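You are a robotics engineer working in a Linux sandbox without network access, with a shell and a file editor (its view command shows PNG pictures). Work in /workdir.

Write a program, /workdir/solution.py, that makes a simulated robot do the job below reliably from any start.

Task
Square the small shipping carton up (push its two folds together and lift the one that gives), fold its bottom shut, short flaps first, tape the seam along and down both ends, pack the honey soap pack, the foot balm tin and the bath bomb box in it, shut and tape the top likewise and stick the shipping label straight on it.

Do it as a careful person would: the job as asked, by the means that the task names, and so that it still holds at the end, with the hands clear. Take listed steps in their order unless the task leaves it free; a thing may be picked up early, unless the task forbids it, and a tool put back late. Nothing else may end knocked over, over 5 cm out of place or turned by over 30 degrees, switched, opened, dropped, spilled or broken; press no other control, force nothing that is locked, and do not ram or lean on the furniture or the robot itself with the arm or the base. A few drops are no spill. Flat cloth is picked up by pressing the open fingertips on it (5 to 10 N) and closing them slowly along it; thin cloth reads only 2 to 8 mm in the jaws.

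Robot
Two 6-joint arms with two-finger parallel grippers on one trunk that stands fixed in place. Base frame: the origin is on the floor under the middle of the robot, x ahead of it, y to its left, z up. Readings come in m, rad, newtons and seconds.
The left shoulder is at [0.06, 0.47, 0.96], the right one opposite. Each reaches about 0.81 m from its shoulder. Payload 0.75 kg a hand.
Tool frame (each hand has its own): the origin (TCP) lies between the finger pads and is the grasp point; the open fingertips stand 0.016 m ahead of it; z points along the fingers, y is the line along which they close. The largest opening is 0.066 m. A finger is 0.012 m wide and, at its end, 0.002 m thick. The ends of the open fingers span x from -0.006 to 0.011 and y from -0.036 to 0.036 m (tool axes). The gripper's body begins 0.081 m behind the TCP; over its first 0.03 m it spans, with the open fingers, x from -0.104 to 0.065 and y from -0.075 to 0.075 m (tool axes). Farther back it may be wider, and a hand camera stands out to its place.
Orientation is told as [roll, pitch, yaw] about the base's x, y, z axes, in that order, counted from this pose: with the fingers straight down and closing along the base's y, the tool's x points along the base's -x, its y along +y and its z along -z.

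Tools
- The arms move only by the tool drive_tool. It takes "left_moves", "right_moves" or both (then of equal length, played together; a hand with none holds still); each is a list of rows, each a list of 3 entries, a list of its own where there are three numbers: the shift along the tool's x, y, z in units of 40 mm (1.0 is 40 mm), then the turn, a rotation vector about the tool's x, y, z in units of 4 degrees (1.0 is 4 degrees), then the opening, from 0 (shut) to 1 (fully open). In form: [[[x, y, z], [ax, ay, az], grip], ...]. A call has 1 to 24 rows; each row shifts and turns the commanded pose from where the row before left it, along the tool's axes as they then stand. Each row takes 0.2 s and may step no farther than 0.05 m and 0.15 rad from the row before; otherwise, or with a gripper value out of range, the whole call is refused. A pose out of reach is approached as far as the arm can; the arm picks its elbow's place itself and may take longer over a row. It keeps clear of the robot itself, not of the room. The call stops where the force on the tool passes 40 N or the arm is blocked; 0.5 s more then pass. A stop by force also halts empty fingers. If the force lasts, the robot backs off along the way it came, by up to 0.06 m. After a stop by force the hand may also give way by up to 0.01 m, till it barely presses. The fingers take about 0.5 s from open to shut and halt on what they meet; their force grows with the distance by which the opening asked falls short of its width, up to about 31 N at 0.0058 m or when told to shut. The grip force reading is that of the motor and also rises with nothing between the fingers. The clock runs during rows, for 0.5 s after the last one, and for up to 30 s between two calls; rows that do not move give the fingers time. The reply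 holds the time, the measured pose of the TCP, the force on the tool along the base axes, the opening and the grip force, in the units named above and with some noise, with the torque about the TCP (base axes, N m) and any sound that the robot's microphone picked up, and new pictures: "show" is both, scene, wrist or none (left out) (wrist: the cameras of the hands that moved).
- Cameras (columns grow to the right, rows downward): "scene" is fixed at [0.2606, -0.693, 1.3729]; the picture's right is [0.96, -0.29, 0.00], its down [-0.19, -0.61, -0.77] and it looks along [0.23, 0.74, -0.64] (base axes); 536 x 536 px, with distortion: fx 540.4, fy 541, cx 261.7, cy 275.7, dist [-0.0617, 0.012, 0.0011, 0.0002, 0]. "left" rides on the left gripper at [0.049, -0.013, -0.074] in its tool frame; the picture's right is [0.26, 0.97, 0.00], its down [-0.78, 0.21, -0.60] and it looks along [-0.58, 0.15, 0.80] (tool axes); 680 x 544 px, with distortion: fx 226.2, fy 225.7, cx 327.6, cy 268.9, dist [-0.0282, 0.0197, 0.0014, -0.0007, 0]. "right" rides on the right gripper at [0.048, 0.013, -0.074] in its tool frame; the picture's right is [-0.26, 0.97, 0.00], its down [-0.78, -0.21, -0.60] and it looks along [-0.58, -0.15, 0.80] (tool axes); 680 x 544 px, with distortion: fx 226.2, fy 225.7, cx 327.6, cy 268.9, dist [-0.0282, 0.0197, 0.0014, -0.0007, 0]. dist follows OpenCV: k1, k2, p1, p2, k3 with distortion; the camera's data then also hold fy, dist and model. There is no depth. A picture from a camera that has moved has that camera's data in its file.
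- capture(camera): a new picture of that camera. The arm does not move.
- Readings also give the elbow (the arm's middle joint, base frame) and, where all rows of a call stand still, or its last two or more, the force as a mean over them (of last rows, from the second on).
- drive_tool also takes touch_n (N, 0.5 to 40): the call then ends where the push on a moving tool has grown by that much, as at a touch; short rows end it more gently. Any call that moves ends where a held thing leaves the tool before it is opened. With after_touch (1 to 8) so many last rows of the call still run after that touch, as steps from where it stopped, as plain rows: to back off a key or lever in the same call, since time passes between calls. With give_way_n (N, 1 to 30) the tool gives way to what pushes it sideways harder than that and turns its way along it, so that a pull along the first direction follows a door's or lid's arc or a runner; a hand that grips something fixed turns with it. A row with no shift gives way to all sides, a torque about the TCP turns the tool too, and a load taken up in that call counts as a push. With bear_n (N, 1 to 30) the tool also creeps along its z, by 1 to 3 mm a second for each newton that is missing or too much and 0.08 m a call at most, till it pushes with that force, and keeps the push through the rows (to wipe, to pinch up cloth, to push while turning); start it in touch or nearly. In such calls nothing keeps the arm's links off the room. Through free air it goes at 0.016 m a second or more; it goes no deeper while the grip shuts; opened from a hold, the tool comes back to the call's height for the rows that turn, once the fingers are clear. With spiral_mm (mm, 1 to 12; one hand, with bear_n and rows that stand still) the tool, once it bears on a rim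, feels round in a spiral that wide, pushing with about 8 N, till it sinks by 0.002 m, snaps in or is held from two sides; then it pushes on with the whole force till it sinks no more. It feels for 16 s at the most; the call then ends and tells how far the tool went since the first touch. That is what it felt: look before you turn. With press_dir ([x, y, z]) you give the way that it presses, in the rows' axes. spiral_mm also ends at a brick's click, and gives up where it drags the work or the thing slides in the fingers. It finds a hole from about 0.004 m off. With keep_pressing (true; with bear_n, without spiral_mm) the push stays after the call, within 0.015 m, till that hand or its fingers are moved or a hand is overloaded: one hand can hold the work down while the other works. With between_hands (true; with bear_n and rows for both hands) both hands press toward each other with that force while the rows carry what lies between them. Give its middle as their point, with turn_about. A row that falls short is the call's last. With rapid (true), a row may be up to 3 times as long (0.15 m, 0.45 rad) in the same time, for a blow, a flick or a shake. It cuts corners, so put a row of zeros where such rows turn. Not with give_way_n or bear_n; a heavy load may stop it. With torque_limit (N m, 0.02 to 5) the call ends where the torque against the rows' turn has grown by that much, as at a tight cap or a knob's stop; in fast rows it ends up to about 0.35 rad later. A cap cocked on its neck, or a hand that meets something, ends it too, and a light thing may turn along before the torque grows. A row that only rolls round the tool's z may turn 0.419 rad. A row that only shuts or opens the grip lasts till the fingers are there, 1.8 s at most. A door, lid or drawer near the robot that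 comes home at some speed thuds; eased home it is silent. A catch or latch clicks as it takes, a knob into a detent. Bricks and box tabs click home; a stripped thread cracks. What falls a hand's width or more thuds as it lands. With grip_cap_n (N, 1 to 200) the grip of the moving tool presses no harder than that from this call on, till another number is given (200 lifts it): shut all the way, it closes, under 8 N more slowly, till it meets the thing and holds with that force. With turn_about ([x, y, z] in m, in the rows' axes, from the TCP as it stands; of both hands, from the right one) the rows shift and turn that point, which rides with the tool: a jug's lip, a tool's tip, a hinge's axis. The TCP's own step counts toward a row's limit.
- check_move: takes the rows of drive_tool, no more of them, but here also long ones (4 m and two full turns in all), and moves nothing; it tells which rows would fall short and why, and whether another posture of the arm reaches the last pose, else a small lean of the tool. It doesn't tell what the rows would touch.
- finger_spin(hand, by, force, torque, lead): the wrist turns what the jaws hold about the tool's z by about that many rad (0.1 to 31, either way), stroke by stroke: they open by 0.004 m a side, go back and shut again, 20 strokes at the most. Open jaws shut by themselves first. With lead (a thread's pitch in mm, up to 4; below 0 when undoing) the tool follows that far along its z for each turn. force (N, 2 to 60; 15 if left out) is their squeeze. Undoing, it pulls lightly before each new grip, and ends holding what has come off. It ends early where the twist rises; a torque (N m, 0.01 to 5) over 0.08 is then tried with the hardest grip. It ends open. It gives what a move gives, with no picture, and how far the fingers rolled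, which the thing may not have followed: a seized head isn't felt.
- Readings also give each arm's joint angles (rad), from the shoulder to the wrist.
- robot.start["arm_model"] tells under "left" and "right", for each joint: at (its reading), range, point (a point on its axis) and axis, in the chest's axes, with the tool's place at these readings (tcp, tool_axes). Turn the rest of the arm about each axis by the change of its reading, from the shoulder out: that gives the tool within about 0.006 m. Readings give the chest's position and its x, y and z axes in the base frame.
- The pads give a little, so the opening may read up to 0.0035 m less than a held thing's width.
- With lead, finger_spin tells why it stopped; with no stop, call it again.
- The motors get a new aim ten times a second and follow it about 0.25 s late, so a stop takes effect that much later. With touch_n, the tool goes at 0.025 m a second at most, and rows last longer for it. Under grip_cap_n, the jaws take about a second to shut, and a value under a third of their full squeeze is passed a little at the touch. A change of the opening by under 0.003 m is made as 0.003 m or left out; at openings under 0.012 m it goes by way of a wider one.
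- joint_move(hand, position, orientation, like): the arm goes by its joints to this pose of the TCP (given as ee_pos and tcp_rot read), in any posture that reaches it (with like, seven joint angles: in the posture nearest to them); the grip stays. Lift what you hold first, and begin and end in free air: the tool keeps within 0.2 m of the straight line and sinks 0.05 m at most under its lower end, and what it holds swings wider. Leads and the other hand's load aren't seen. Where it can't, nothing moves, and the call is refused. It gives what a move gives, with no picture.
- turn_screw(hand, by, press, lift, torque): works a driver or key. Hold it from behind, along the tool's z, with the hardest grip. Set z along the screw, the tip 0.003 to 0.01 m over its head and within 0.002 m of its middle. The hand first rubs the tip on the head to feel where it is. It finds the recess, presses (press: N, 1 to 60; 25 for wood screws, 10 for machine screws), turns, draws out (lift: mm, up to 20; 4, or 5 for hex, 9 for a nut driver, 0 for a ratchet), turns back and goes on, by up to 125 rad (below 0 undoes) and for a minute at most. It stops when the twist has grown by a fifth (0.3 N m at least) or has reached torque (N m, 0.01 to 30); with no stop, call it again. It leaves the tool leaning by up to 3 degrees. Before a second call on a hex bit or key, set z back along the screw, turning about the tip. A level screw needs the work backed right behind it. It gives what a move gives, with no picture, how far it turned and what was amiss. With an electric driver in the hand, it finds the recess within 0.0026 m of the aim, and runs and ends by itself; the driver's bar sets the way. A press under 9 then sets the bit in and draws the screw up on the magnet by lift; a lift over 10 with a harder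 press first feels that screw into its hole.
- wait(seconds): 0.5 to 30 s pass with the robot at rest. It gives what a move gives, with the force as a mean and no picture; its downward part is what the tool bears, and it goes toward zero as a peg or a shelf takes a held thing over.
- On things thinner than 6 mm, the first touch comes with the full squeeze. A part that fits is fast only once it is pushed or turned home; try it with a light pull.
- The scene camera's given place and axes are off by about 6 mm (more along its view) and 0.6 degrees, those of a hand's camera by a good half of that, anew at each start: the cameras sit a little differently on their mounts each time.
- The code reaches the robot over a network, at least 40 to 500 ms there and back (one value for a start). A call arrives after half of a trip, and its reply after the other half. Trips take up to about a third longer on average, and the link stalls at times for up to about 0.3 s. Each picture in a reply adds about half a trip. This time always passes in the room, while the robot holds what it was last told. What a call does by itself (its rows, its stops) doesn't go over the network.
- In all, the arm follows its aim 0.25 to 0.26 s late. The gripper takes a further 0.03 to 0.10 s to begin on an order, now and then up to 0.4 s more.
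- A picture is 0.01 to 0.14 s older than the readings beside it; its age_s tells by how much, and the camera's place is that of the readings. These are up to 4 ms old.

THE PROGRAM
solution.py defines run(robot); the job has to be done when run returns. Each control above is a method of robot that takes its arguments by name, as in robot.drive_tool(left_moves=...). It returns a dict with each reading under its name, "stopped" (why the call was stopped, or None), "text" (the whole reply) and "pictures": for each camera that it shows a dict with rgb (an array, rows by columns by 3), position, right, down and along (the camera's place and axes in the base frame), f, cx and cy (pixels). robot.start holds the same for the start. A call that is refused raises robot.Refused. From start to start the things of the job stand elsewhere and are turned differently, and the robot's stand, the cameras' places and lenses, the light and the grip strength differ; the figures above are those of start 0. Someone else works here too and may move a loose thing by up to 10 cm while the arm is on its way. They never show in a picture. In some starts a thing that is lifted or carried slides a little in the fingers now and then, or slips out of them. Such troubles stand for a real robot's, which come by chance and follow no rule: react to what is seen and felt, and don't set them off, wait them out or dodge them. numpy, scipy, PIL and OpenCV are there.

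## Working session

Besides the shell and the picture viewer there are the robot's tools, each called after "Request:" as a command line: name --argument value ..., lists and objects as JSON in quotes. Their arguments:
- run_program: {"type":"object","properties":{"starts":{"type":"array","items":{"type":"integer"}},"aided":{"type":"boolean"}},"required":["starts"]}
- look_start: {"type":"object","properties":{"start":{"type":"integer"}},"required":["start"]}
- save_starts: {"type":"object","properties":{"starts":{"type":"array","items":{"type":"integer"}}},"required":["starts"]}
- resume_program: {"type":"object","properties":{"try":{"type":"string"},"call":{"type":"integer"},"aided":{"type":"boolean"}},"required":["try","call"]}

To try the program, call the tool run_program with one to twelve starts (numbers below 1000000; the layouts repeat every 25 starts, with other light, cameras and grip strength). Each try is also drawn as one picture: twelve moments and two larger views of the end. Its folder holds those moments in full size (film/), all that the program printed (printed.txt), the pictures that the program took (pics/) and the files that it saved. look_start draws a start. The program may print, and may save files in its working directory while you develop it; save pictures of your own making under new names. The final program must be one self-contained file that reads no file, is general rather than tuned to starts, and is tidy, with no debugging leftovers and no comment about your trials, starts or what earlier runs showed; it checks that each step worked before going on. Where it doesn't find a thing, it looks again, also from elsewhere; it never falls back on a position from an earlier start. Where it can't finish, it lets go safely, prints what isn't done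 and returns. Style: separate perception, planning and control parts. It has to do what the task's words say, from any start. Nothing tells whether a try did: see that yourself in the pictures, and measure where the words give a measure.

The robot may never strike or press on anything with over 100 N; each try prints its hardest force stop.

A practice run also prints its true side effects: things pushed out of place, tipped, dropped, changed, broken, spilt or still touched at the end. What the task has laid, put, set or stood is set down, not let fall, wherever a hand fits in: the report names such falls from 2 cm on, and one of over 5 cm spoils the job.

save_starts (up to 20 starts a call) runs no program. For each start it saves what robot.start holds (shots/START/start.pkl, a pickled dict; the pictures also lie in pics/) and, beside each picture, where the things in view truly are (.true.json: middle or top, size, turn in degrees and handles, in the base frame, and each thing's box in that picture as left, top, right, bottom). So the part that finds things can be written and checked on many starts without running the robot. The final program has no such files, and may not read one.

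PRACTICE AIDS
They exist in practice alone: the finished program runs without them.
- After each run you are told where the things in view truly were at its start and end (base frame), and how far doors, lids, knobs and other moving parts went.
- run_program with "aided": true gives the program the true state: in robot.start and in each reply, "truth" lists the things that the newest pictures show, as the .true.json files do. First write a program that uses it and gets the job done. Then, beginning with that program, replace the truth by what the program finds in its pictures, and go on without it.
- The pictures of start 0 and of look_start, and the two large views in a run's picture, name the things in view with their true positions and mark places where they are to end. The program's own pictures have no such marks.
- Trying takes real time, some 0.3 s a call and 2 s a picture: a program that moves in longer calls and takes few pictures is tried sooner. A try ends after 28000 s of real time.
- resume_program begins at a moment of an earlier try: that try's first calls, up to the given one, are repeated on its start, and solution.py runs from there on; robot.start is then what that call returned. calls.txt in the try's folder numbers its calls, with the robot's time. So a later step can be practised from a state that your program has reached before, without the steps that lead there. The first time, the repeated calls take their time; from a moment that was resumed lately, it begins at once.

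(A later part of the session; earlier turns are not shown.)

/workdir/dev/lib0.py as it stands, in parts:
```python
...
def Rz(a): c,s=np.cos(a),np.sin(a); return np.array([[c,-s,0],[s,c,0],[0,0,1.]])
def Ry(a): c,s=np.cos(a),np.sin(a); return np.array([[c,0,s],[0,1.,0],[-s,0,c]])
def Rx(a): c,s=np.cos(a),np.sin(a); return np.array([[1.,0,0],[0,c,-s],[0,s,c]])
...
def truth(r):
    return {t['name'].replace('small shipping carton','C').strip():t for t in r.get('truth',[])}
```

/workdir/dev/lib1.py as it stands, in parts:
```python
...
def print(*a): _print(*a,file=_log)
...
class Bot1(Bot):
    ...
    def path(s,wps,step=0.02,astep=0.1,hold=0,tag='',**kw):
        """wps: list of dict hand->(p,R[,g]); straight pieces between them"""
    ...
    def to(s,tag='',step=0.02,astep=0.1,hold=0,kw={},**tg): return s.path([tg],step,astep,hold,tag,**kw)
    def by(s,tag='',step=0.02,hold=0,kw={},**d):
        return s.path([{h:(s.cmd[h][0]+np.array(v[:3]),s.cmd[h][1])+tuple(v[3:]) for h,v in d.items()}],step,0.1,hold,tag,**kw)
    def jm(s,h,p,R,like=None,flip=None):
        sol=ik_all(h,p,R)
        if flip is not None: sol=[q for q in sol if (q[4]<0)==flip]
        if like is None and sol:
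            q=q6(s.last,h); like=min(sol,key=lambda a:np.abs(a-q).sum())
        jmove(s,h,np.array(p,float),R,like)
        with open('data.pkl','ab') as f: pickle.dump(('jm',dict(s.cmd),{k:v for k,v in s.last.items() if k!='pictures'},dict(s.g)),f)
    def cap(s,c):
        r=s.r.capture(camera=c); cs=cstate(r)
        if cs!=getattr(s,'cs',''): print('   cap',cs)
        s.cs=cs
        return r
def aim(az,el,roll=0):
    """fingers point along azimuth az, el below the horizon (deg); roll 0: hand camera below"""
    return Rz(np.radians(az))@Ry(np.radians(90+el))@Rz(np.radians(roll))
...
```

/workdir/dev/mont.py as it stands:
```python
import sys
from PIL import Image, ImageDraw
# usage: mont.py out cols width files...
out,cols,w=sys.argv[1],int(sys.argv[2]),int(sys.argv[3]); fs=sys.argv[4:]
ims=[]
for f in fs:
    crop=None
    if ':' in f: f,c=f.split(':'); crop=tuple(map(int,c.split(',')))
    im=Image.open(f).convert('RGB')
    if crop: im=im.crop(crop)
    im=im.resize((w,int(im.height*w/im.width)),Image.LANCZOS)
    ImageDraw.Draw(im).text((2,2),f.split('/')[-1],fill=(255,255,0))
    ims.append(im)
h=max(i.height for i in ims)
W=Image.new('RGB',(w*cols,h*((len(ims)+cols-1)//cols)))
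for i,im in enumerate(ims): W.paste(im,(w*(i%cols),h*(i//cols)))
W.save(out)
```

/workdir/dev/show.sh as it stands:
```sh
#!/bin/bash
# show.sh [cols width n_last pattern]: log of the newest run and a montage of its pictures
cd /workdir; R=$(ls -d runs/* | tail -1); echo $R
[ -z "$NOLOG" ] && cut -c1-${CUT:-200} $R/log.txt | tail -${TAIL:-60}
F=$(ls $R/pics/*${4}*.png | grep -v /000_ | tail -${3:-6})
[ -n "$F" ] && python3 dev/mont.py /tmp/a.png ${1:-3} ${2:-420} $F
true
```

```bash
cd /workdir; dev/show.sh 3 420 6;  tail -24 $(ls -d runs/* | tail -1)/calls.txt | tr '\n' ';'
```

```text
runs/029_start2
restored /workdir/runs/026_start2/data.pkl out
[up] t=110 L[0.385 0.146 1.052] e[ -5.  -2. -18.] F[ 0. -0. -2.] w40 a2 R[ 0.388 -0.265  1.055] e[ -2.   2. -12.] F[-0. -0. -1.] w0 a2
      C[0.296, -0.062, 0.866] y-83.0 t90 Bb=0 Bt=0 bw=99 Fb=1 Lb=0 Lt=1 lw=81 Rb=-0 Rt=-0 rw=81
J left t=113.8 None err mm [ -0.4   3.8 -11.8] deg [1.3 0.8 0.5] [1.047, 0.276, 0.0, 1.368, 0.182, 1.126, -0.438]
[down] t=116 L[ 0.293 -0.021  0.969] e[ 2.  1. -7.] F[0. 1. 1.] w40 a1
      C[0.296, -0.062, 0.866] y-83.0 t90 Bb=0 Bt=0 bw=99 Fb=1 Ft=2 Lb=0 Lt=1 lw=81 Rb=-0 rw=81
[grip] t=117 L[ 0.293 -0.021  0.968] e[ 2.  1. -7.] F[0. 1. 5.] w2 a1
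      C[0.298, -0.062, 0.866] y-83.0 t90 Bb=0 Bt=1 bw=99 Fb=1 Ft=1 Lb=0 Lt=1 lw=81 Rb=-0 rw=81
J right t=121.7 None err mm [-0.9  0.1 -4.4] deg [-0.7  0.2  0.2] [0.311, 0.136, 0.0, 1.768, 0.922, 1.468, 0.155]
[pre] t=123 R[ 0.355 -0.209  0.973] e[-3. -1. -2.] F[ 0. -1.  0.] w0 a1
      C[0.298, -0.062, 0.866] y-83.0 t90 Bb=0 bw=99 Fb=0 Ft=1 Lb=0 Lt=1 lw=81 Rb=-0 Rt=-0 rw=81
[fold15] t=126 R[ 0.354 -0.177  0.977] e[-0. -6. -7.] F[-1. -3.  1.] w0 a1
      C[0.298, -0.062, 0.866] y-83.0 t90 Bb=0 bw=94 Fb=0 Ft=1 Lb=0 Lt=1 lw=86 Rb=6 Rt=-0 rw=86
[fold45] t=128 R[ 0.359 -0.159  0.966] e[  9. -15.  -8.] F[-0. -8.  2.] w0 a2
      C[0.298, -0.062, 0.866] y-83.0 t90 Bb=0 bw=80 Fb=-0 Ft=1 Lb=0 Lt=1 lw=100 Rb=13 Rt=-0 rw=100
[fold90] t=131 R[ 0.358 -0.132  0.933] e[ 10. -14.  -7.] F[ 3. -5.  2.] w0 a2
      C[0.293, -0.063, 0.866] y-84.0 t90 Bb=0 Bt=-0 bw=45 Fb=-0 Ft=3 Lb=0 lw=135 Rb=3 Rt=-0 rw=135
[back] t=134 R[ 0.354 -0.163  0.969] e[  1.  -2. -13.] F[ 3.  0. -0.] w0 a2
      C[0.293, -0.063, 0.866] y-84.0 t90 Bb=0 bw=70 Fb=0 Ft=3 Lb=0 Lt=1 lw=110 Rb=3 Rt=-0 rw=110
[fold112] t=138 R[ 0.359 -0.129  0.917] e[ 10. -13.  -4.] F[ 2. -6.  5.] w0 a2
      C[0.291, -0.063, 0.866] y-84.0 t90 Bb=0 Bt=-0 bw=45 Fb=1 Ft=3 Lb=0 lw=135 Rb=1 Rt=-0 rw=135
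   cap C[0.292, -0.063, 0.866] y-84.0 t90 Bb=0 Bt=-0 bw=45 Fb=1 Ft=3 Lb=0 lw=135 Rb=1 Rt=-0 rw=135
[back] t=141 R[ 0.353 -0.146  0.959] e[  3.  -4. -14.] F[ 4. -0. -1.] w0 a2
      C[0.293, -0.066, 0.868] y-85.0 t85 Bb=0 bw=52 Fb=4 Ft=1 Lb=0 Lt=1 lw=128 Rb=-1 Rt=-0 rw=128
[fold140] t=146 R[ 0.358 -0.125  0.918] e[ 7.  2. 21.] F[ 3. -3. 29.] w0 a3
      C[0.287, -0.064, 0.866] y-86.0 t90 Bb=0 Bt=-0 bw=45 Fb=1 Ft=2 Lb=0 lw=135 Rb=-0 Rt=-0 rw=135
[back] t=149 R[ 0.352 -0.14   0.955] e[  2.  -4. -14.] F[ 4.  1. -0.] w0 a2
      C[0.291, -0.067, 0.868] y-85.0 t85 Bb=0 Bt=0 bw=48 Fb=5 Ft=1 Lb=0 lw=132 Rb=-1 Rt=-0 rw=132
[up] t=151 R[ 0.352 -0.138  1.05 ] e[  2.  -2. -18.] F[ 1. -1. -1.] w0 a2
      C[0.295, -0.066, 0.868] y-84.0 t87 Bb=0 Bt=0 bw=88 Fb=3 Ft=1 Lb=0 Lt=1 lw=92 Rb=-0 rw=92
51 105.7 s drive_tool;52 107.9 s drive_tool;53 108.1 s capture;54 110.2 s drive_tool;55 113.8 s joint_move;56 115.6 s drive_tool;57 117.4 s drive_tool;58 121.7 s joint_move;59 123.1 s drive_tool;60 125.6 s drive_tool;61 125.9 s capture;62 128.2 s drive_tool;63 128.4 s capture;64 131.3 s drive_tool;65 131.5 s capture;66 134.0 s drive_tool;67 138.5 s drive_tool;68 138.8 s capture;69 141.3 s drive_tool;70 146.2 s drive_tool;71 146.5 s capture;72 149.4 s drive_tool;73 151.1 s drive_tool;74 151.3 s capture;
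```

View /tmp/a.png

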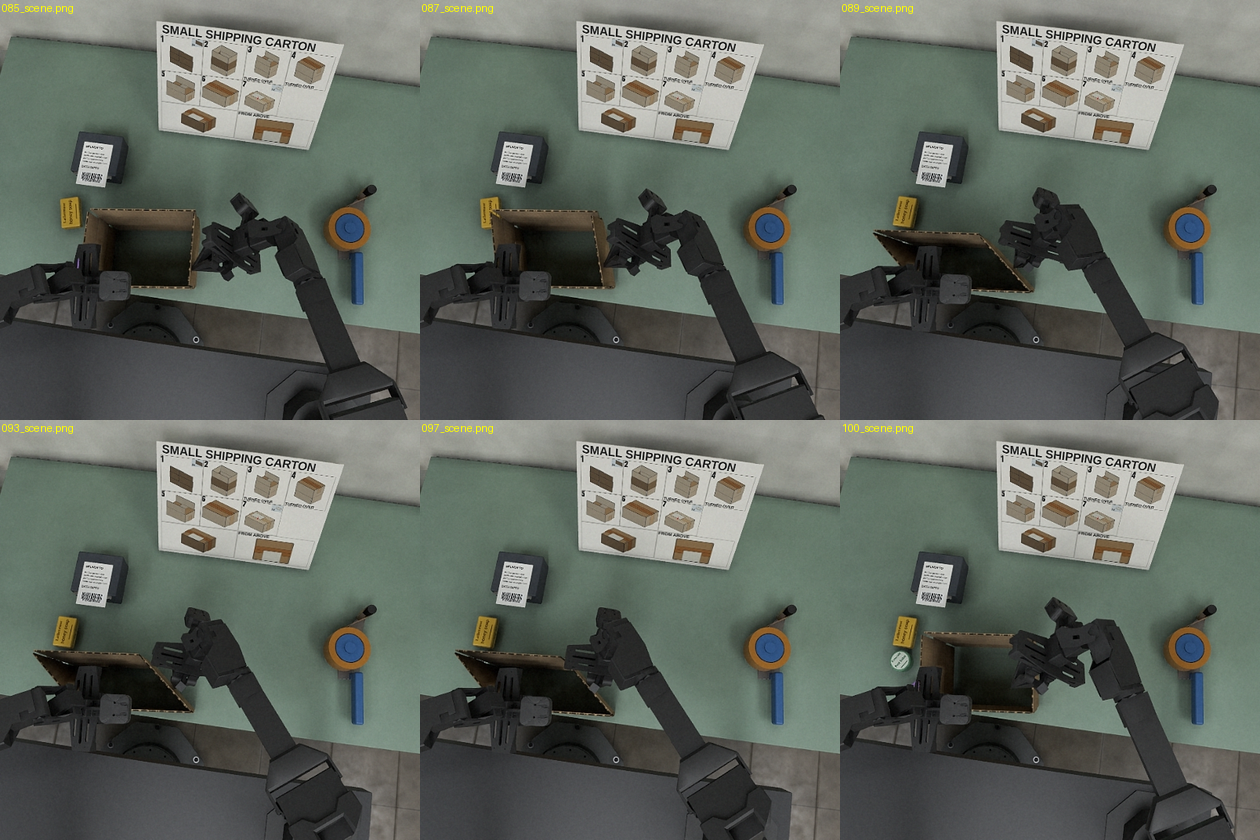

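```bash
cd /workdir; ls; ls runs | tail -5; cat dev/lib0.py; cat dev/lib1.py; cat dev/show.sh; cat solution.py
```

```text
dev
pics
runs
shots
solution.py
start0
025_start2
026_start2
027_start2
028_start2
029_start2
import numpy as np, time, os, sys, json, pickle
from scipy.spatial.transform import Rotation as Rot
R0=np.diag([-1.,1.,-1.])
def rot(v): return Rot.from_rotvec(v).as_matrix()
def rv(R): return Rot.from_matrix(R).as_rotvec()
def rpy(a): return Rot.from_euler('xyz',a).as_matrix()@R0
def unit(v):
    v=np.asarray(v,float); return v/np.linalg.norm(v)
def frame(z,x=None,y=None):
    z=unit(z)
    if x is not None:
        x=np.asarray(x,float); x=unit(x-z*(x@z)); y=np.cross(z,x)
    else:
        y=np.asarray(y,float); y=unit(y-z*(y@z)); x=np.cross(y,z)
    return np.stack([x,y,z],1)
class Bot:
    def __init__(s,robot):
        s.r=robot; s.last=robot.start
        s.cmd={h:s.meas(h) for h in ('left','right')}
        s.g={'left':1.,'right':1.}
    def meas(s,h): return np.array(s.last[h+'_ee_pos']),rpy(s.last[h+'_tcp_rot'])
    def go(s,step=0.03,astep=0.12,hold=0,kw={},**tg):
        n=1
        for h,t in tg.items():
            p,R=s.cmd[h]
            n=max(n,int(np.ceil(np.linalg.norm(np.array(t[0])-p)/step)),int(np.ceil(np.linalg.norm(rv(R.T@t[1]))/astep)))
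        rows={}
        for h,t in tg.items():
            p,R=s.cmd[h]; w=rv(R.T@t[1]); d=(np.array(t[0])-p)/n
            if len(t)>2: s.g[h]=t[2]
            rows[h]=[]
            for i in range(n):
                Ri=R@rot(w*i/n)
                rows[h].append([(Ri.T@d/0.04).tolist(),(np.degrees(w/n)/4).tolist(),s.g[h]])
            rows[h]+=[[[0,0,0],[0,0,0],s.g[h]]]*hold
            s.cmd[h]=(np.array(t[0],float),t[1])
        for i in range(0,n+hold,24):
            s.last=s.r.drive_tool(**{h+'_moves':r[i:i+24] for h,r in rows.items()},**kw)
            if s.last['stopped']: print('STOP',s.last['stopped']); break
        for h in tg:
            p,R=s.meas(h)
            print(h,'t=%.1f'%s.last['time'],'cmd',s.cmd[h][0].round(4),'err mm',((p-s.cmd[h][0])*1e3).round(1),'deg',np.degrees(rv(R@s.cmd[h][1].T)).round(1),'F',s.last[h+'_ft_force'],'q',s.last[h+'_joint angles'])
        return s.last
SIGN={'left':-1,'right':1}
LO=np.array([-3.05433,-1.81514,0.03491,-3.05433,-1.8326,-3.05433]); HI=np.array([3.05433,1.22173,3.10669,3.05433,2.19911,3.05433])
def Rz(a): c,s=np.cos(a),np.sin(a); return np.array([[c,-s,0],[s,c,0],[0,0,1.]])
def Ry(a): c,s=np.cos(a),np.sin(a); return np.array([[c,0,s],[0,1.,0],[-s,0,c]])
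def Rx(a): c,s=np.cos(a),np.sin(a); return np.array([[1.,0,0],[0,c,-s],[0,s,c]])
def shoulder(h): return np.array([0.06,-0.47*SIGN[h],0.96])
def fk(h,q):
    s=SIGN[h]; A=Rz(s*q[0]); B=A@Ry(q[1]+q[2])
    w=shoulder(h)+A@Ry(q[1])@[0.0596,0,0.3]+B@[0,0,0.3]
    R=B@Rz(s*q[3])@Ry(q[4])@Rz(s*q[5])
    return w+0.2*R[:,2],R
def ik_all(h,p,R):
    s=SIGN[h]; w=np.asarray(p)-0.2*R[:,2]-shoulder(h)
    a=np.arctan2(w[1],w[0]); r=np.hypot(w[0],w[1]); d=np.hypot(r,w[2])
    L1=np.hypot(.0596,.3);L2=.3; off=np.arctan2(.0596,.3)
    c=(d*d-L1*L1-L2*L2)/(2*L1*L2)
    if abs(c)>1: return []
    e=np.arccos(c); q2=e+off
    q1=np.arctan2(r,w[2])-np.arctan2(L2*np.sin(e),L1+L2*np.cos(e))-off
    M=(Rz(a)@Ry(q1+q2)).T@R
    out=[]
    for sg in (1,-1):
        b=sg*np.arccos(np.clip(M[2,2],-1,1))
        q3=np.arctan2(sg*M[1,2],sg*M[0,2]); q5=np.arctan2(sg*M[2,1],-sg*M[2,0])
        q=np.array([s*a,q1,q2,s*q3,b,s*q5])
        if (q>=LO).all() and (q<=HI).all(): out.append(q)
    return out
def q6(r,h): q=r[h+'_joint angles']; return np.array([q[0],q[1],q[3],q[4],q[5],q[6]])
def q7(q): return [float(x) for x in (q[0],q[1],0,q[2],q[3],q[4],q[5])]
CAMP={'left':np.array([0.049,-0.013,-0.074]),'right':np.array([0.048,0.013,-0.074])}
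CAMZ={'left':unit([-0.58,0.15,0.80]),'right':unit([-0.58,-0.15,0.80])}
def to_rpy(R): return Rot.from_matrix(R@R0.T).as_euler('xyz').tolist()
def jmove(b,h,p,R,like=None):
    kw={} if like is None else {'like':q7(like)}
    b.last=b.r.joint_move(hand=h,position=[float(x) for x in p],orientation=to_rpy(R),**kw)
    b.cmd[h]=(np.array(p,float),R)
    pm,Rm=b.meas(h)
    print('J',h,'t=%.1f'%b.last['time'],b.last['stopped'],'err mm',((pm-p)*1e3).round(1),'deg',np.degrees(rv(Rm@R.T)).round(1),b.last[h+'_joint angles'])
def truth(r):
    return {t['name'].replace('small shipping carton','C').strip():t for t in r.get('truth',[])}
from lib0 import *
import warnings; warnings.filterwarnings('ignore')
import lib0
_log=open('log.txt','a',buffering=1)
_print=print
def print(*a): _print(*a,file=_log)
lib0.print=print
np.set_printoptions(precision=4,suppress=True,linewidth=200)
def slerp(Ra,Rb,t): return Ra@rot(rv(Ra.T@Rb)*t)
def cstate(r):
    T=truth(r); o=[]
    if 'C' in T: c=T['C']; o.append(f"C{c['centre']} y{c['yaw']} t{c['tilt']}")
    for k,t in sorted(T.items()):
        if k.startswith('C ') and 'now' in t: o.append(''.join(w[0] for w in k.split()[1:]).replace('bbf','Bb').replace('btf','Bt').replace('fbf','Fb').replace('ftf','Ft').replace('lbf','Lb').replace('ltf','Lt').replace('rbf','Rb').replace('rtf','Rt')+'=%.0f'%t['now'])
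    return ' '.join(o)
def records(f):
    with open(f,'rb') as fh:
        while True:
            try: yield pickle.load(fh)
            except EOFError: return
class Bot1(Bot):
    def __init__(s,robot):
        super().__init__(robot)
        st=robot.start
        if st['time']>0:
            import glob
            for f in sorted(glob.glob('/workdir/runs/*/data.pkl'),reverse=True):
                hit=[r for r in records(f) if -0.051<st['time']-r[2]['time']<2.0 and np.allclose(r[2]['right_ee_pos'],st['right_ee_pos'],atol=1e-3) and np.allclose(r[2]['left_ee_pos'],st['left_ee_pos'],atol=1e-3)]
                if hit:
                    r=hit[-1]; s.cmd=r[1]
                    if len(r)>3: s.g=r[3]
                    print('restored',f,r[0]); break
            else: raise RuntimeError('not restored')
    def path(s,wps,step=0.02,astep=0.1,hold=0,tag='',**kw):
        """wps: list of dict hand->(p,R[,g]); straight pieces between them"""
        hands=sorted({h for w in wps for h in w})
        qq={h:q6(s.last,h) for h in hands}; bad=set()
        rows={h:[] for h in hands}; poses={h:[] for h in hands}
        for w in wps:
            n=1
            for h,t in w.items():
                p,R=s.cmd[h]
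                n=max(n,int(np.ceil(np.linalg.norm(np.array(t[0])-p)/step-1e-6)),int(np.ceil(np.linalg.norm(rv(R.T@t[1]))/astep-1e-6)))
            for h in hands:
                p,R=s.cmd[h]; t=w.get(h,(p,R))
                wv=rv(R.T@t[1]); d=(np.array(t[0])-p)/n
                if len(t)>2: s.g[h]=float(t[2])
                for i in range(n):
                    Ri=R@rot(wv*i/n)
                    rows[h].append([(Ri.T@d/0.04).tolist(),(np.degrees(wv/n)/4).tolist(),s.g[h]])
                    poses[h].append((p+d*(i+1),R@rot(wv*(i+1)/n)))
                    sol=ik_all(h,*poses[h][-1])
                    qn=min(sol,key=lambda a:np.abs(a-qq[h]).sum()) if sol else None
                    if qn is None or np.abs(qn-qq[h]).max()>1.2:
                        if h not in bad: print('  NO IK',h,poses[h][-1][0],qq[h])
                        bad.add(h)
                    else: qq[h]=qn
                s.cmd[h]=(np.array(t[0],float),t[1])
        for h in hands: rows[h]+=[[[0,0,0],[0,0,0],s.g[h]]]*hold
        N=len(rows[hands[0]])
        for i in range(0,N,24):
            s.last=s.r.drive_tool(**{h+'_moves':r[i:i+24] for h,r in rows.items()},**kw)
            if s.last['stopped']:
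                print('STOP',s.last['stopped'][:90])
                for h in hands: s.cmd[h]=s.meas(h)
                break
        s.report(hands,tag)
        return s.last
    def report(s,hands,tag=''):
        with open('data.pkl','ab') as f: pickle.dump((tag,dict(s.cmd),{k:v for k,v in s.last.items() if k!='pictures'},dict(s.g)),f)
        o=f"[{tag}] t={s.last['time']:.0f}"
        for h in hands:
            p,R=s.meas(h)
            o+=f" {h[0].upper()}{p.round(3)} e{((p-s.cmd[h][0])*1e3).round(0)} F{np.round(s.last[h+'_ft_force'],0)} w{s.last[h+'_grip_width']*1e3:.0f} a{np.degrees(np.linalg.norm(rv(R.T@s.cmd[h][1]))):.0f}"
        cs=cstate(s.last)
        if cs!=getattr(s,'cs',''): o+='\n      '+cs
        s.cs=cs; print(o)
        extra=[k for k in s.last if not k.startswith(('left','right','chest','stop')) and k not in('stopped','text','time','truth','pictures')]
        for k in extra: print('     *',k,s.last[k])
    def to(s,tag='',step=0.02,astep=0.1,hold=0,kw={},**tg): return s.path([tg],step,astep,hold,tag,**kw)
    def by(s,tag='',step=0.02,hold=0,kw={},**d):
        return s.path([{h:(s.cmd[h][0]+np.array(v[:3]),s.cmd[h][1])+tuple(v[3:]) for h,v in d.items()}],step,0.1,hold,tag,**kw)
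    def jm(s,h,p,R,like=None,flip=None):
        sol=ik_all(h,p,R)
        if flip is not None: sol=[q for q in sol if (q[4]<0)==flip]
        if like is None and sol:
            q=q6(s.last,h); like=min(sol,key=lambda a:np.abs(a-q).sum())
        jmove(s,h,np.array(p,float),R,like)
        with open('data.pkl','ab') as f: pickle.dump(('jm',dict(s.cmd),{k:v for k,v in s.last.items() if k!='pictures'},dict(s.g)),f)
    def cap(s,c):
        r=s.r.capture(camera=c); cs=cstate(r)
        if cs!=getattr(s,'cs',''): print('   cap',cs)
        s.cs=cs
        return r
def aim(az,el,roll=0):
    """fingers point along azimuth az, el below the horizon (deg); roll 0: hand camera below"""
    return Rz(np.radians(az))@Ry(np.radians(90+el))@Rz(np.radians(roll))
def carry(b,c,d=(0,0,0),w=(0,0,0),n=1,hands=('left','right')):
    """waypoints moving the hands rigidly: turn w (rotvec) about c, shift d"""
    c=np.array(c,float); out=[]
    for i in range(1,n+1):
        Q=rot(np.array(w)*i/n)
        out.append({h:(c+np.array(d)*i/n+Q@(b.cmd[h][0]-c),Q@b.cmd[h][1]) for h in hands})
    return out
def tipto(p,R,g=None): return (np.array(p,float)-0.016*R[:,2],R)+(() if g is None else (g,))
def wz(h,pose,F):
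    """commanded pose at which the hand stands at pose and pushes with the level force F"""
    r=np.asarray(pose[0])-shoulder(h); Q=Rz((r[0]*F[1]-r[1]*F[0])/80.)
    return (shoulder(h)+Q@r,Q@pose[1])+tuple(pose[2:])
#!/bin/bash
# show.sh [cols width n_last pattern]: log of the newest run and a montage of its pictures
cd /workdir; R=$(ls -d runs/* | tail -1); echo $R
[ -z "$NOLOG" ] && cut -c1-${CUT:-200} $R/log.txt | tail -${TAIL:-60}
F=$(ls $R/pics/*${4}*.png | grep -v /000_ | tail -${3:-6})
[ -n "$F" ] && python3 dev/mont.py /tmp/a.png ${1:-3} ${2:-420} $F
true
import os,sys,time
sys.path.insert(0,'/workdir/dev')
from lib1 import *
def run(robot):
    b=Bot1(robot)
    b.by('up',left=[0,0.05,0.2,0.6],right=[0,-0.05,0.2,0.0],step=0.04)
    RL=aim(-83,65); F=np.array([0.296-0.005,-0.062+0.04,0.968])
    b.jm('left',F-0.07*RL[:,2]+[0,0,0.008],RL,flip=False)
    b.to('down',left=(F+[0,0,0.008],RL),hold=1)
    b.to('grip',left=(F+[0,0,0.008],RL,0),hold=3)
    Q=Rz(np.radians(7)); o=np.array([0.296,-0.062,0.913])
    H=o+Q@[0.04,-0.11,0]
    R=Q@aim(180,65,180)
    R=Q@aim(90,60,90)
    def P(a,r=0.055):
        el=np.interp(a,[0,60,130],[40,50,80])
        R=Q@Ry(np.radians(22))@aim(90,el,90)
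        if R[0,0]>0: R=R@Rz(np.pi)
        a=np.radians(a); return tipto(H+Q@(r*np.array([0,np.sin(a),np.cos(a)])+0.008*np.array([0,-np.cos(a),np.sin(a)]))+[0,0,0.006],R)
    p,R=P(-25); b.jm('right',p+[0,0,0.06],R,flip=False)
    b.to('pre',right=P(-25))
    lo=-25
    for a,back in ((15,None),(45,None),(90,20),(112,40),(140,50)):
        b.path([{'right':P(t)} for t in np.arange(lo+5,a+1,5)],tag='fold%d'%a,hold=1); lo=a
        b.cap('scene')
        if back is None: continue
        b.path([{'right':P(t)} for t in np.arange(a-5,back-1,-10)],tag='back',hold=1)
        lo=back
    b.by('up',right=[0,0,0.1]); b.cap('scene')
```

View /workdir/start0/pics/000_scene.png

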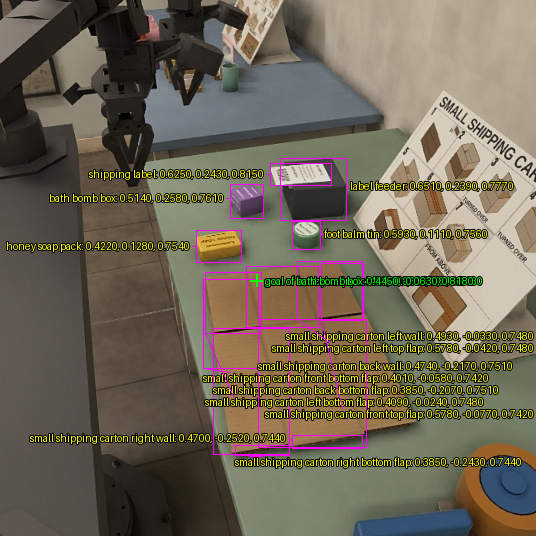

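```bash
cd /workdir; ls runs/029_start2 runs/029_start2/pics runs/029_start2/film; cat runs/029_start2/calls.txt | cut -c1-150 | tail -25; cat runs/029_start2/log.txt | cut -c1-220; cat shots/2/pics/*scene*.true.json | head -c 6000
```

```text
runs/029_start2:
calls.txt
data.pkl
film
film.png
log.txt
pics
printed.txt
solution.py

runs/029_start2/film:
00_108s.png
01_108s.png
02_114s.png
03_122s.png
04_126s.png
05_128s.png
06_139s.png
07_139s.png
08_146s.png
09_146s.png
10_151s.png
11_152s.png

runs/029_start2/pics:
075_scene.json
075_scene.png
085_scene.json
085_scene.png
087_scene.json
087_scene.png
089_scene.json
089_scene.png
093_scene.json
093_scene.png
097_scene.json
097_scene.png
100_scene.json
100_scene.png
50 104.3 s drive_tool
51 105.7 s drive_tool
52 107.9 s drive_tool
53 108.1 s capture
54 110.2 s drive_tool
55 113.8 s joint_move
56 115.6 s drive_tool
57 117.4 s drive_tool
58 121.7 s joint_move
59 123.1 s drive_tool
60 125.6 s drive_tool
61 125.9 s capture
62 128.2 s drive_tool
63 128.4 s capture
64 131.3 s drive_tool
65 131.5 s capture
66 134.0 s drive_tool
67 138.5 s drive_tool
68 138.8 s capture
69 141.3 s drive_tool
70 146.2 s drive_tool
71 146.5 s capture
72 149.4 s drive_tool
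73 151.1 s drive_tool
74 151.3 s capture
restored /workdir/runs/026_start2/data.pkl out
[up] t=110 L[0.385 0.146 1.052] e[ -5.  -2. -18.] F[ 0. -0. -2.] w40 a2 R[ 0.388 -0.265  1.055] e[ -2.   2. -12.] F[-0. -0. -1.] w0 a2
      C[0.296, -0.062, 0.866] y-83.0 t90 Bb=0 Bt=0 bw=99 Fb=1 Lb=0 Lt=1 lw=81 Rb=-0 Rt=-0 rw=81
J left t=113.8 None err mm [ -0.4   3.8 -11.8] deg [1.3 0.8 0.5] [1.047, 0.276, 0.0, 1.368, 0.182, 1.126, -0.438]
[down] t=116 L[ 0.293 -0.021  0.969] e[ 2.  1. -7.] F[0. 1. 1.] w40 a1
      C[0.296, -0.062, 0.866] y-83.0 t90 Bb=0 Bt=0 bw=99 Fb=1 Ft=2 Lb=0 Lt=1 lw=81 Rb=-0 rw=81
[grip] t=117 L[ 0.293 -0.021  0.968] e[ 2.  1. -7.] F[0. 1. 5.] w2 a1
      C[0.298, -0.062, 0.866] y-83.0 t90 Bb=0 Bt=1 bw=99 Fb=1 Ft=1 Lb=0 Lt=1 lw=81 Rb=-0 rw=81
J right t=121.7 None err mm [-0.9  0.1 -4.4] deg [-0.7  0.2  0.2] [0.311, 0.136, 0.0, 1.768, 0.922, 1.468, 0.155]
[pre] t=123 R[ 0.355 -0.209  0.973] e[-3. -1. -2.] F[ 0. -1.  0.] w0 a1
      C[0.298, -0.062, 0.866] y-83.0 t90 Bb=0 bw=99 Fb=0 Ft=1 Lb=0 Lt=1 lw=81 Rb=-0 Rt=-0 rw=81
[fold15] t=126 R[ 0.354 -0.177  0.977] e[-0. -6. -7.] F[-1. -3.  1.] w0 a1
      C[0.298, -0.062, 0.866] y-83.0 t90 Bb=0 bw=94 Fb=0 Ft=1 Lb=0 Lt=1 lw=86 Rb=6 Rt=-0 rw=86
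[fold45] t=128 R[ 0.359 -0.159  0.966] e[  9. -15.  -8.] F[-0. -8.  2.] w0 a2
      C[0.298, -0.062, 0.866] y-83.0 t90 Bb=0 bw=80 Fb=-0 Ft=1 Lb=0 Lt=1 lw=100 Rb=13 Rt=-0 rw=100
[fold90] t=131 R[ 0.358 -0.132  0.933] e[ 10. -14.  -7.] F[ 3. -5.  2.] w0 a2
      C[0.293, -0.063, 0.866] y-84.0 t90 Bb=0 Bt=-0 bw=45 Fb=-0 Ft=3 Lb=0 lw=135 Rb=3 Rt=-0 rw=135
[back] t=134 R[ 0.354 -0.163  0.969] e[  1.  -2. -13.] F[ 3.  0. -0.] w0 a2
      C[0.293, -0.063, 0.866] y-84.0 t90 Bb=0 bw=70 Fb=0 Ft=3 Lb=0 Lt=1 lw=110 Rb=3 Rt=-0 rw=110
[fold112] t=138 R[ 0.359 -0.129  0.917] e[ 10. -13.  -4.] F[ 2. -6.  5.] w0 a2
      C[0.291, -0.063, 0.866] y-84.0 t90 Bb=0 Bt=-0 bw=45 Fb=1 Ft=3 Lb=0 lw=135 Rb=1 Rt=-0 rw=135
   cap C[0.292, -0.063, 0.866] y-84.0 t90 Bb=0 Bt=-0 bw=45 Fb=1 Ft=3 Lb=0 lw=135 Rb=1 Rt=-0 rw=135
[back] t=141 R[ 0.353 -0.146  0.959] e[  3.  -4. -14.] F[ 4. -0. -1.] w0 a2
      C[0.293, -0.066, 0.868] y-85.0 t85 Bb=0 bw=52 Fb=4 Ft=1 Lb=0 Lt=1 lw=128 Rb=-1 Rt=-0 rw=128
[fold140] t=146 R[ 0.358 -0.125  0.918] e[ 7.  2. 21.] F[ 3. -3. 29.] w0 a3
      C[0.287, -0.064, 0.866] y-86.0 t90 Bb=0 Bt=-0 bw=45 Fb=1 Ft=2 Lb=0 lw=135 Rb=-0 Rt=-0 rw=135
[back] t=149 R[ 0.352 -0.14   0.955] e[  2.  -4. -14.] F[ 4.  1. -0.] w0 a2
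      C[0.291, -0.067, 0.868] y-85.0 t85 Bb=0 Bt=0 bw=48 Fb=5 Ft=1 Lb=0 lw=132 Rb=-1 Rt=-0 rw=132
[up] t=151 R[ 0.352 -0.138  1.05 ] e[  2.  -2. -18.] F[ 1. -1. -1.] w0 a2
      C[0.295, -0.066, 0.868] y-84.0 t87 Bb=0 Bt=0 bw=88 Fb=3 Ft=1 Lb=0 Lt=1 lw=92 Rb=-0 rw=92
{"time_s": 0.0, "things": [{"name": "small shipping carton", "centre": [0.445, -0.145, 0.742], "size": [0.22, 0.101, 0.004], "yaw": -90.0, "tilt": 0, "foot_top_z": [0.74, 0.743]}, {"name": "honey soap pack", "centre": [0.461, 0.181, 0.754], "size": [0.08, 0.05, 0.028], "yaw": 15.0, "tilt": 0, "foot_top_z": [0.74, 0.768], "box": [77, 251, 106, 293]}, {"name": "small shipping carton inside", "top": [0.4, -0.145, 0.818], "size": [0.208, 0.138], "yaw": -90.0}, {"name": "foot balm tin", "centre": [0.426, 0.086, 0.756], "size": [0.054, 0.054, 0.031], "yaw": -16.0, "tilt": 0, "foot_top_z": [0.74, 0.771], "box": [118, 280, 146, 308]}, {"name": "bath bomb box", "centre": [0.329, 0.103, 0.761], "size": [0.052, 0.052, 0.042], "yaw": 121.0, "tilt": 0, "foot_top_z": [0.74, 0.782], "box": [95, 323, 133, 358]}, {"name": "shipping label", "centre": [0.585, 0.125, 0.815], "size": [0.076, 0.114, 0.0], "yaw": -90.0, "tilt": 0, "foot_top_z": [0.814, 0.816], "box": [97, 180, 144, 239]}, {"name": "small shipping carton left bottom flap", "centre": [0.36, -0.11, 0.748], "handles": [[0.33, -0.134, 0.749]], "moves": "turns", "axis": [0.0, -1.0, 0.03], "pivot": [0.398, -0.11, 0.748], "now": 0.0, "shut_open": [90.0, 0.0], "box": [187, 317, 259, 355]}, {"name": "small shipping carton front bottom flap", "centre": [0.356, -0.145, 0.742], "handles": [[0.326, -0.109, 0.742]], "moves": "turns", "axis": [0.0, 1.0, 0.0], "pivot": [0.394, -0.145, 0.742], "now": 0.0, "shut_open": [90.0, 0.0]}, {"name": "small shipping carton back bottom flap",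 "centre": [0.356, -0.295, 0.751], "handles": [[0.326, -0.331, 0.751]], "moves": "turns", "axis": [0.0, -1.0, 0.0], "pivot": [0.394, -0.295, 0.751], "now": 0.0, "shut_open": [90.0, 0.0], "box": [262, 329, 367, 381]}, {"name": "small shipping carton left wall", "centre": [0.445, -0.11, 0.748], "moves": "turns", "axis": [-1.0, 0.0, 0.0], "pivot": [0.445, -0.185, 0.749], "now": 2.0, "shut_open": [90.0, 0.0], "box": [188, 271, 263, 327]}, {"name": "small shipping carton back wall", "centre": [0.445, -0.295, 0.751], "moves": "turns", "axis": [-1.0, 0.0, 0.0], "pivot": [0.445, -0.405, 0.749], "now": 178.0, "shut_open": [90.0, 0.0], "box": [260, 280, 374, 344]}, {"name": "label feeder", "centre": [0.611, 0.125, 0.777], "size": [0.12, 0.118, 0.075], "yaw": -90.0, "tilt": 0, "foot_top_z": [0.74, 0.815], "box": [90, 167, 164, 235]}, {"name": "small shipping carton left top flap", "centre": [0.53, -0.11, 0.748], "handles": [[0.56, -0.11, 0.748]], "moves": "turns", "axis": [0.0, 1.0, -0.03], "pivot": [0.492, -0.11, 0.748], "now": 0.0, "shut_open": [90.0, 0.0], "box": [198, 237, 271, 277]}, {"name": "small shipping carton front top flap", "centre": [0.534, -0.145, 0.742], "handles": [[0.564, -0.145, 0.742]], "moves": "turns", "axis": [0.0, -1.0, 0.0], "pivot": [0.496, -0.145, 0.742], "now": 0.0, "shut_open": [90.0, 0.0], "box": [204, 236, 274, 271]}, {"name": "small shipping carton back top flap", "centre": [0.534, -0.295, 0.751], "handles": [[0.564, -0.295, 0.751]], "moves": "turns", "axis": [0.0, 1.0, 0.0], "pivot": [0.496, -0.295, 0.751], "now": 0.0, "shut_open": [90.0, 0.0], "box": [270, 245, 375, 294]}]}
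```

```bash
cd /workdir; cat > solution.py <<'E'
import os,sys,time
sys.path.insert(0,'/workdir/dev')
from lib1 import *
def flap(b,n):
    t=truth(b.last)['C '+n+' flap']; return np.array(t['pivot']),np.array(t['axis']),t['now']
def run(robot):
    b=Bot1(robot)
    b.by('up',left=[0,0.05,0.2,0.6],right=[0,-0.05,0.2,0.6],step=0.04)
    for k,t in truth(b.last).items():
        if 'pivot' in t: print(k,t['pivot'],t['axis'],t['now'])
    HL,aL,_=flap(b,'left bottom'); HR,aR,_=flap(b,'right bottom')
    yaw=np.arctan2(*(HL-HR)[[1,0]])-np.pi/2; Q=Rz(yaw); print('yaw',np.degrees(yaw))
    RL=Q@aim(0,70); F=HL+[0,0.002,0.06+0.008]
    b.jm('left',F-0.06*RL[:,2],RL,flip=False)
    b.to('down',left=(F,RL),hold=1)
    b.to('grip',left=(F,RL,0),hold=3)
    HR,aR,_=flap(b,'right bottom')
    w=0.04
    def P(a,r=0.058):
        e=np.interp(a,[0,45,90,135],[65,75,95,105]); side=np.interp(a,[0,60,110],[0,5,17])
        R=Q@Ry(-np.radians(side))@Rx(np.radians(90-e))@aim(0,90)
        a=np.radians(a); c=HR+Q@(r*np.array([0,np.sin(a),np.cos(a)])+0.004*np.array([0,-np.cos(a),np.sin(a)])+[0.012,0,0])+[0,0,0.005]
        return (c-0.016*R[:,2]+w/2*R[:,1],R,w/0.066)
    p,R,_=P(-8); b.jm('right',p+[0,0,0.05],R,flip=False)
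    b.to('pre',right=P(-8),hold=1)
    lo=-8
    for a,back in ((10,None),(20,None),(35,None),(50,None),(70,10),(90,None),(110,40),(130,None),(150,50)):
        b.path([{'right':P(t)} for t in np.linspace(lo,a,int((a-lo)/5)+1)[1:]],tag='fold%d'%a,hold=1); lo=a
        if a in (35,70,110,150): b.cap('scene')
        if back is None: continue
        b.path([{'right':P(t)} for t in np.arange(a-10,back-1,-10)],tag='back',hold=1)
        lo=back
    b.by('up',right=[0,0,0.1]); b.cap('scene')
E
```

```text
(no output)
```

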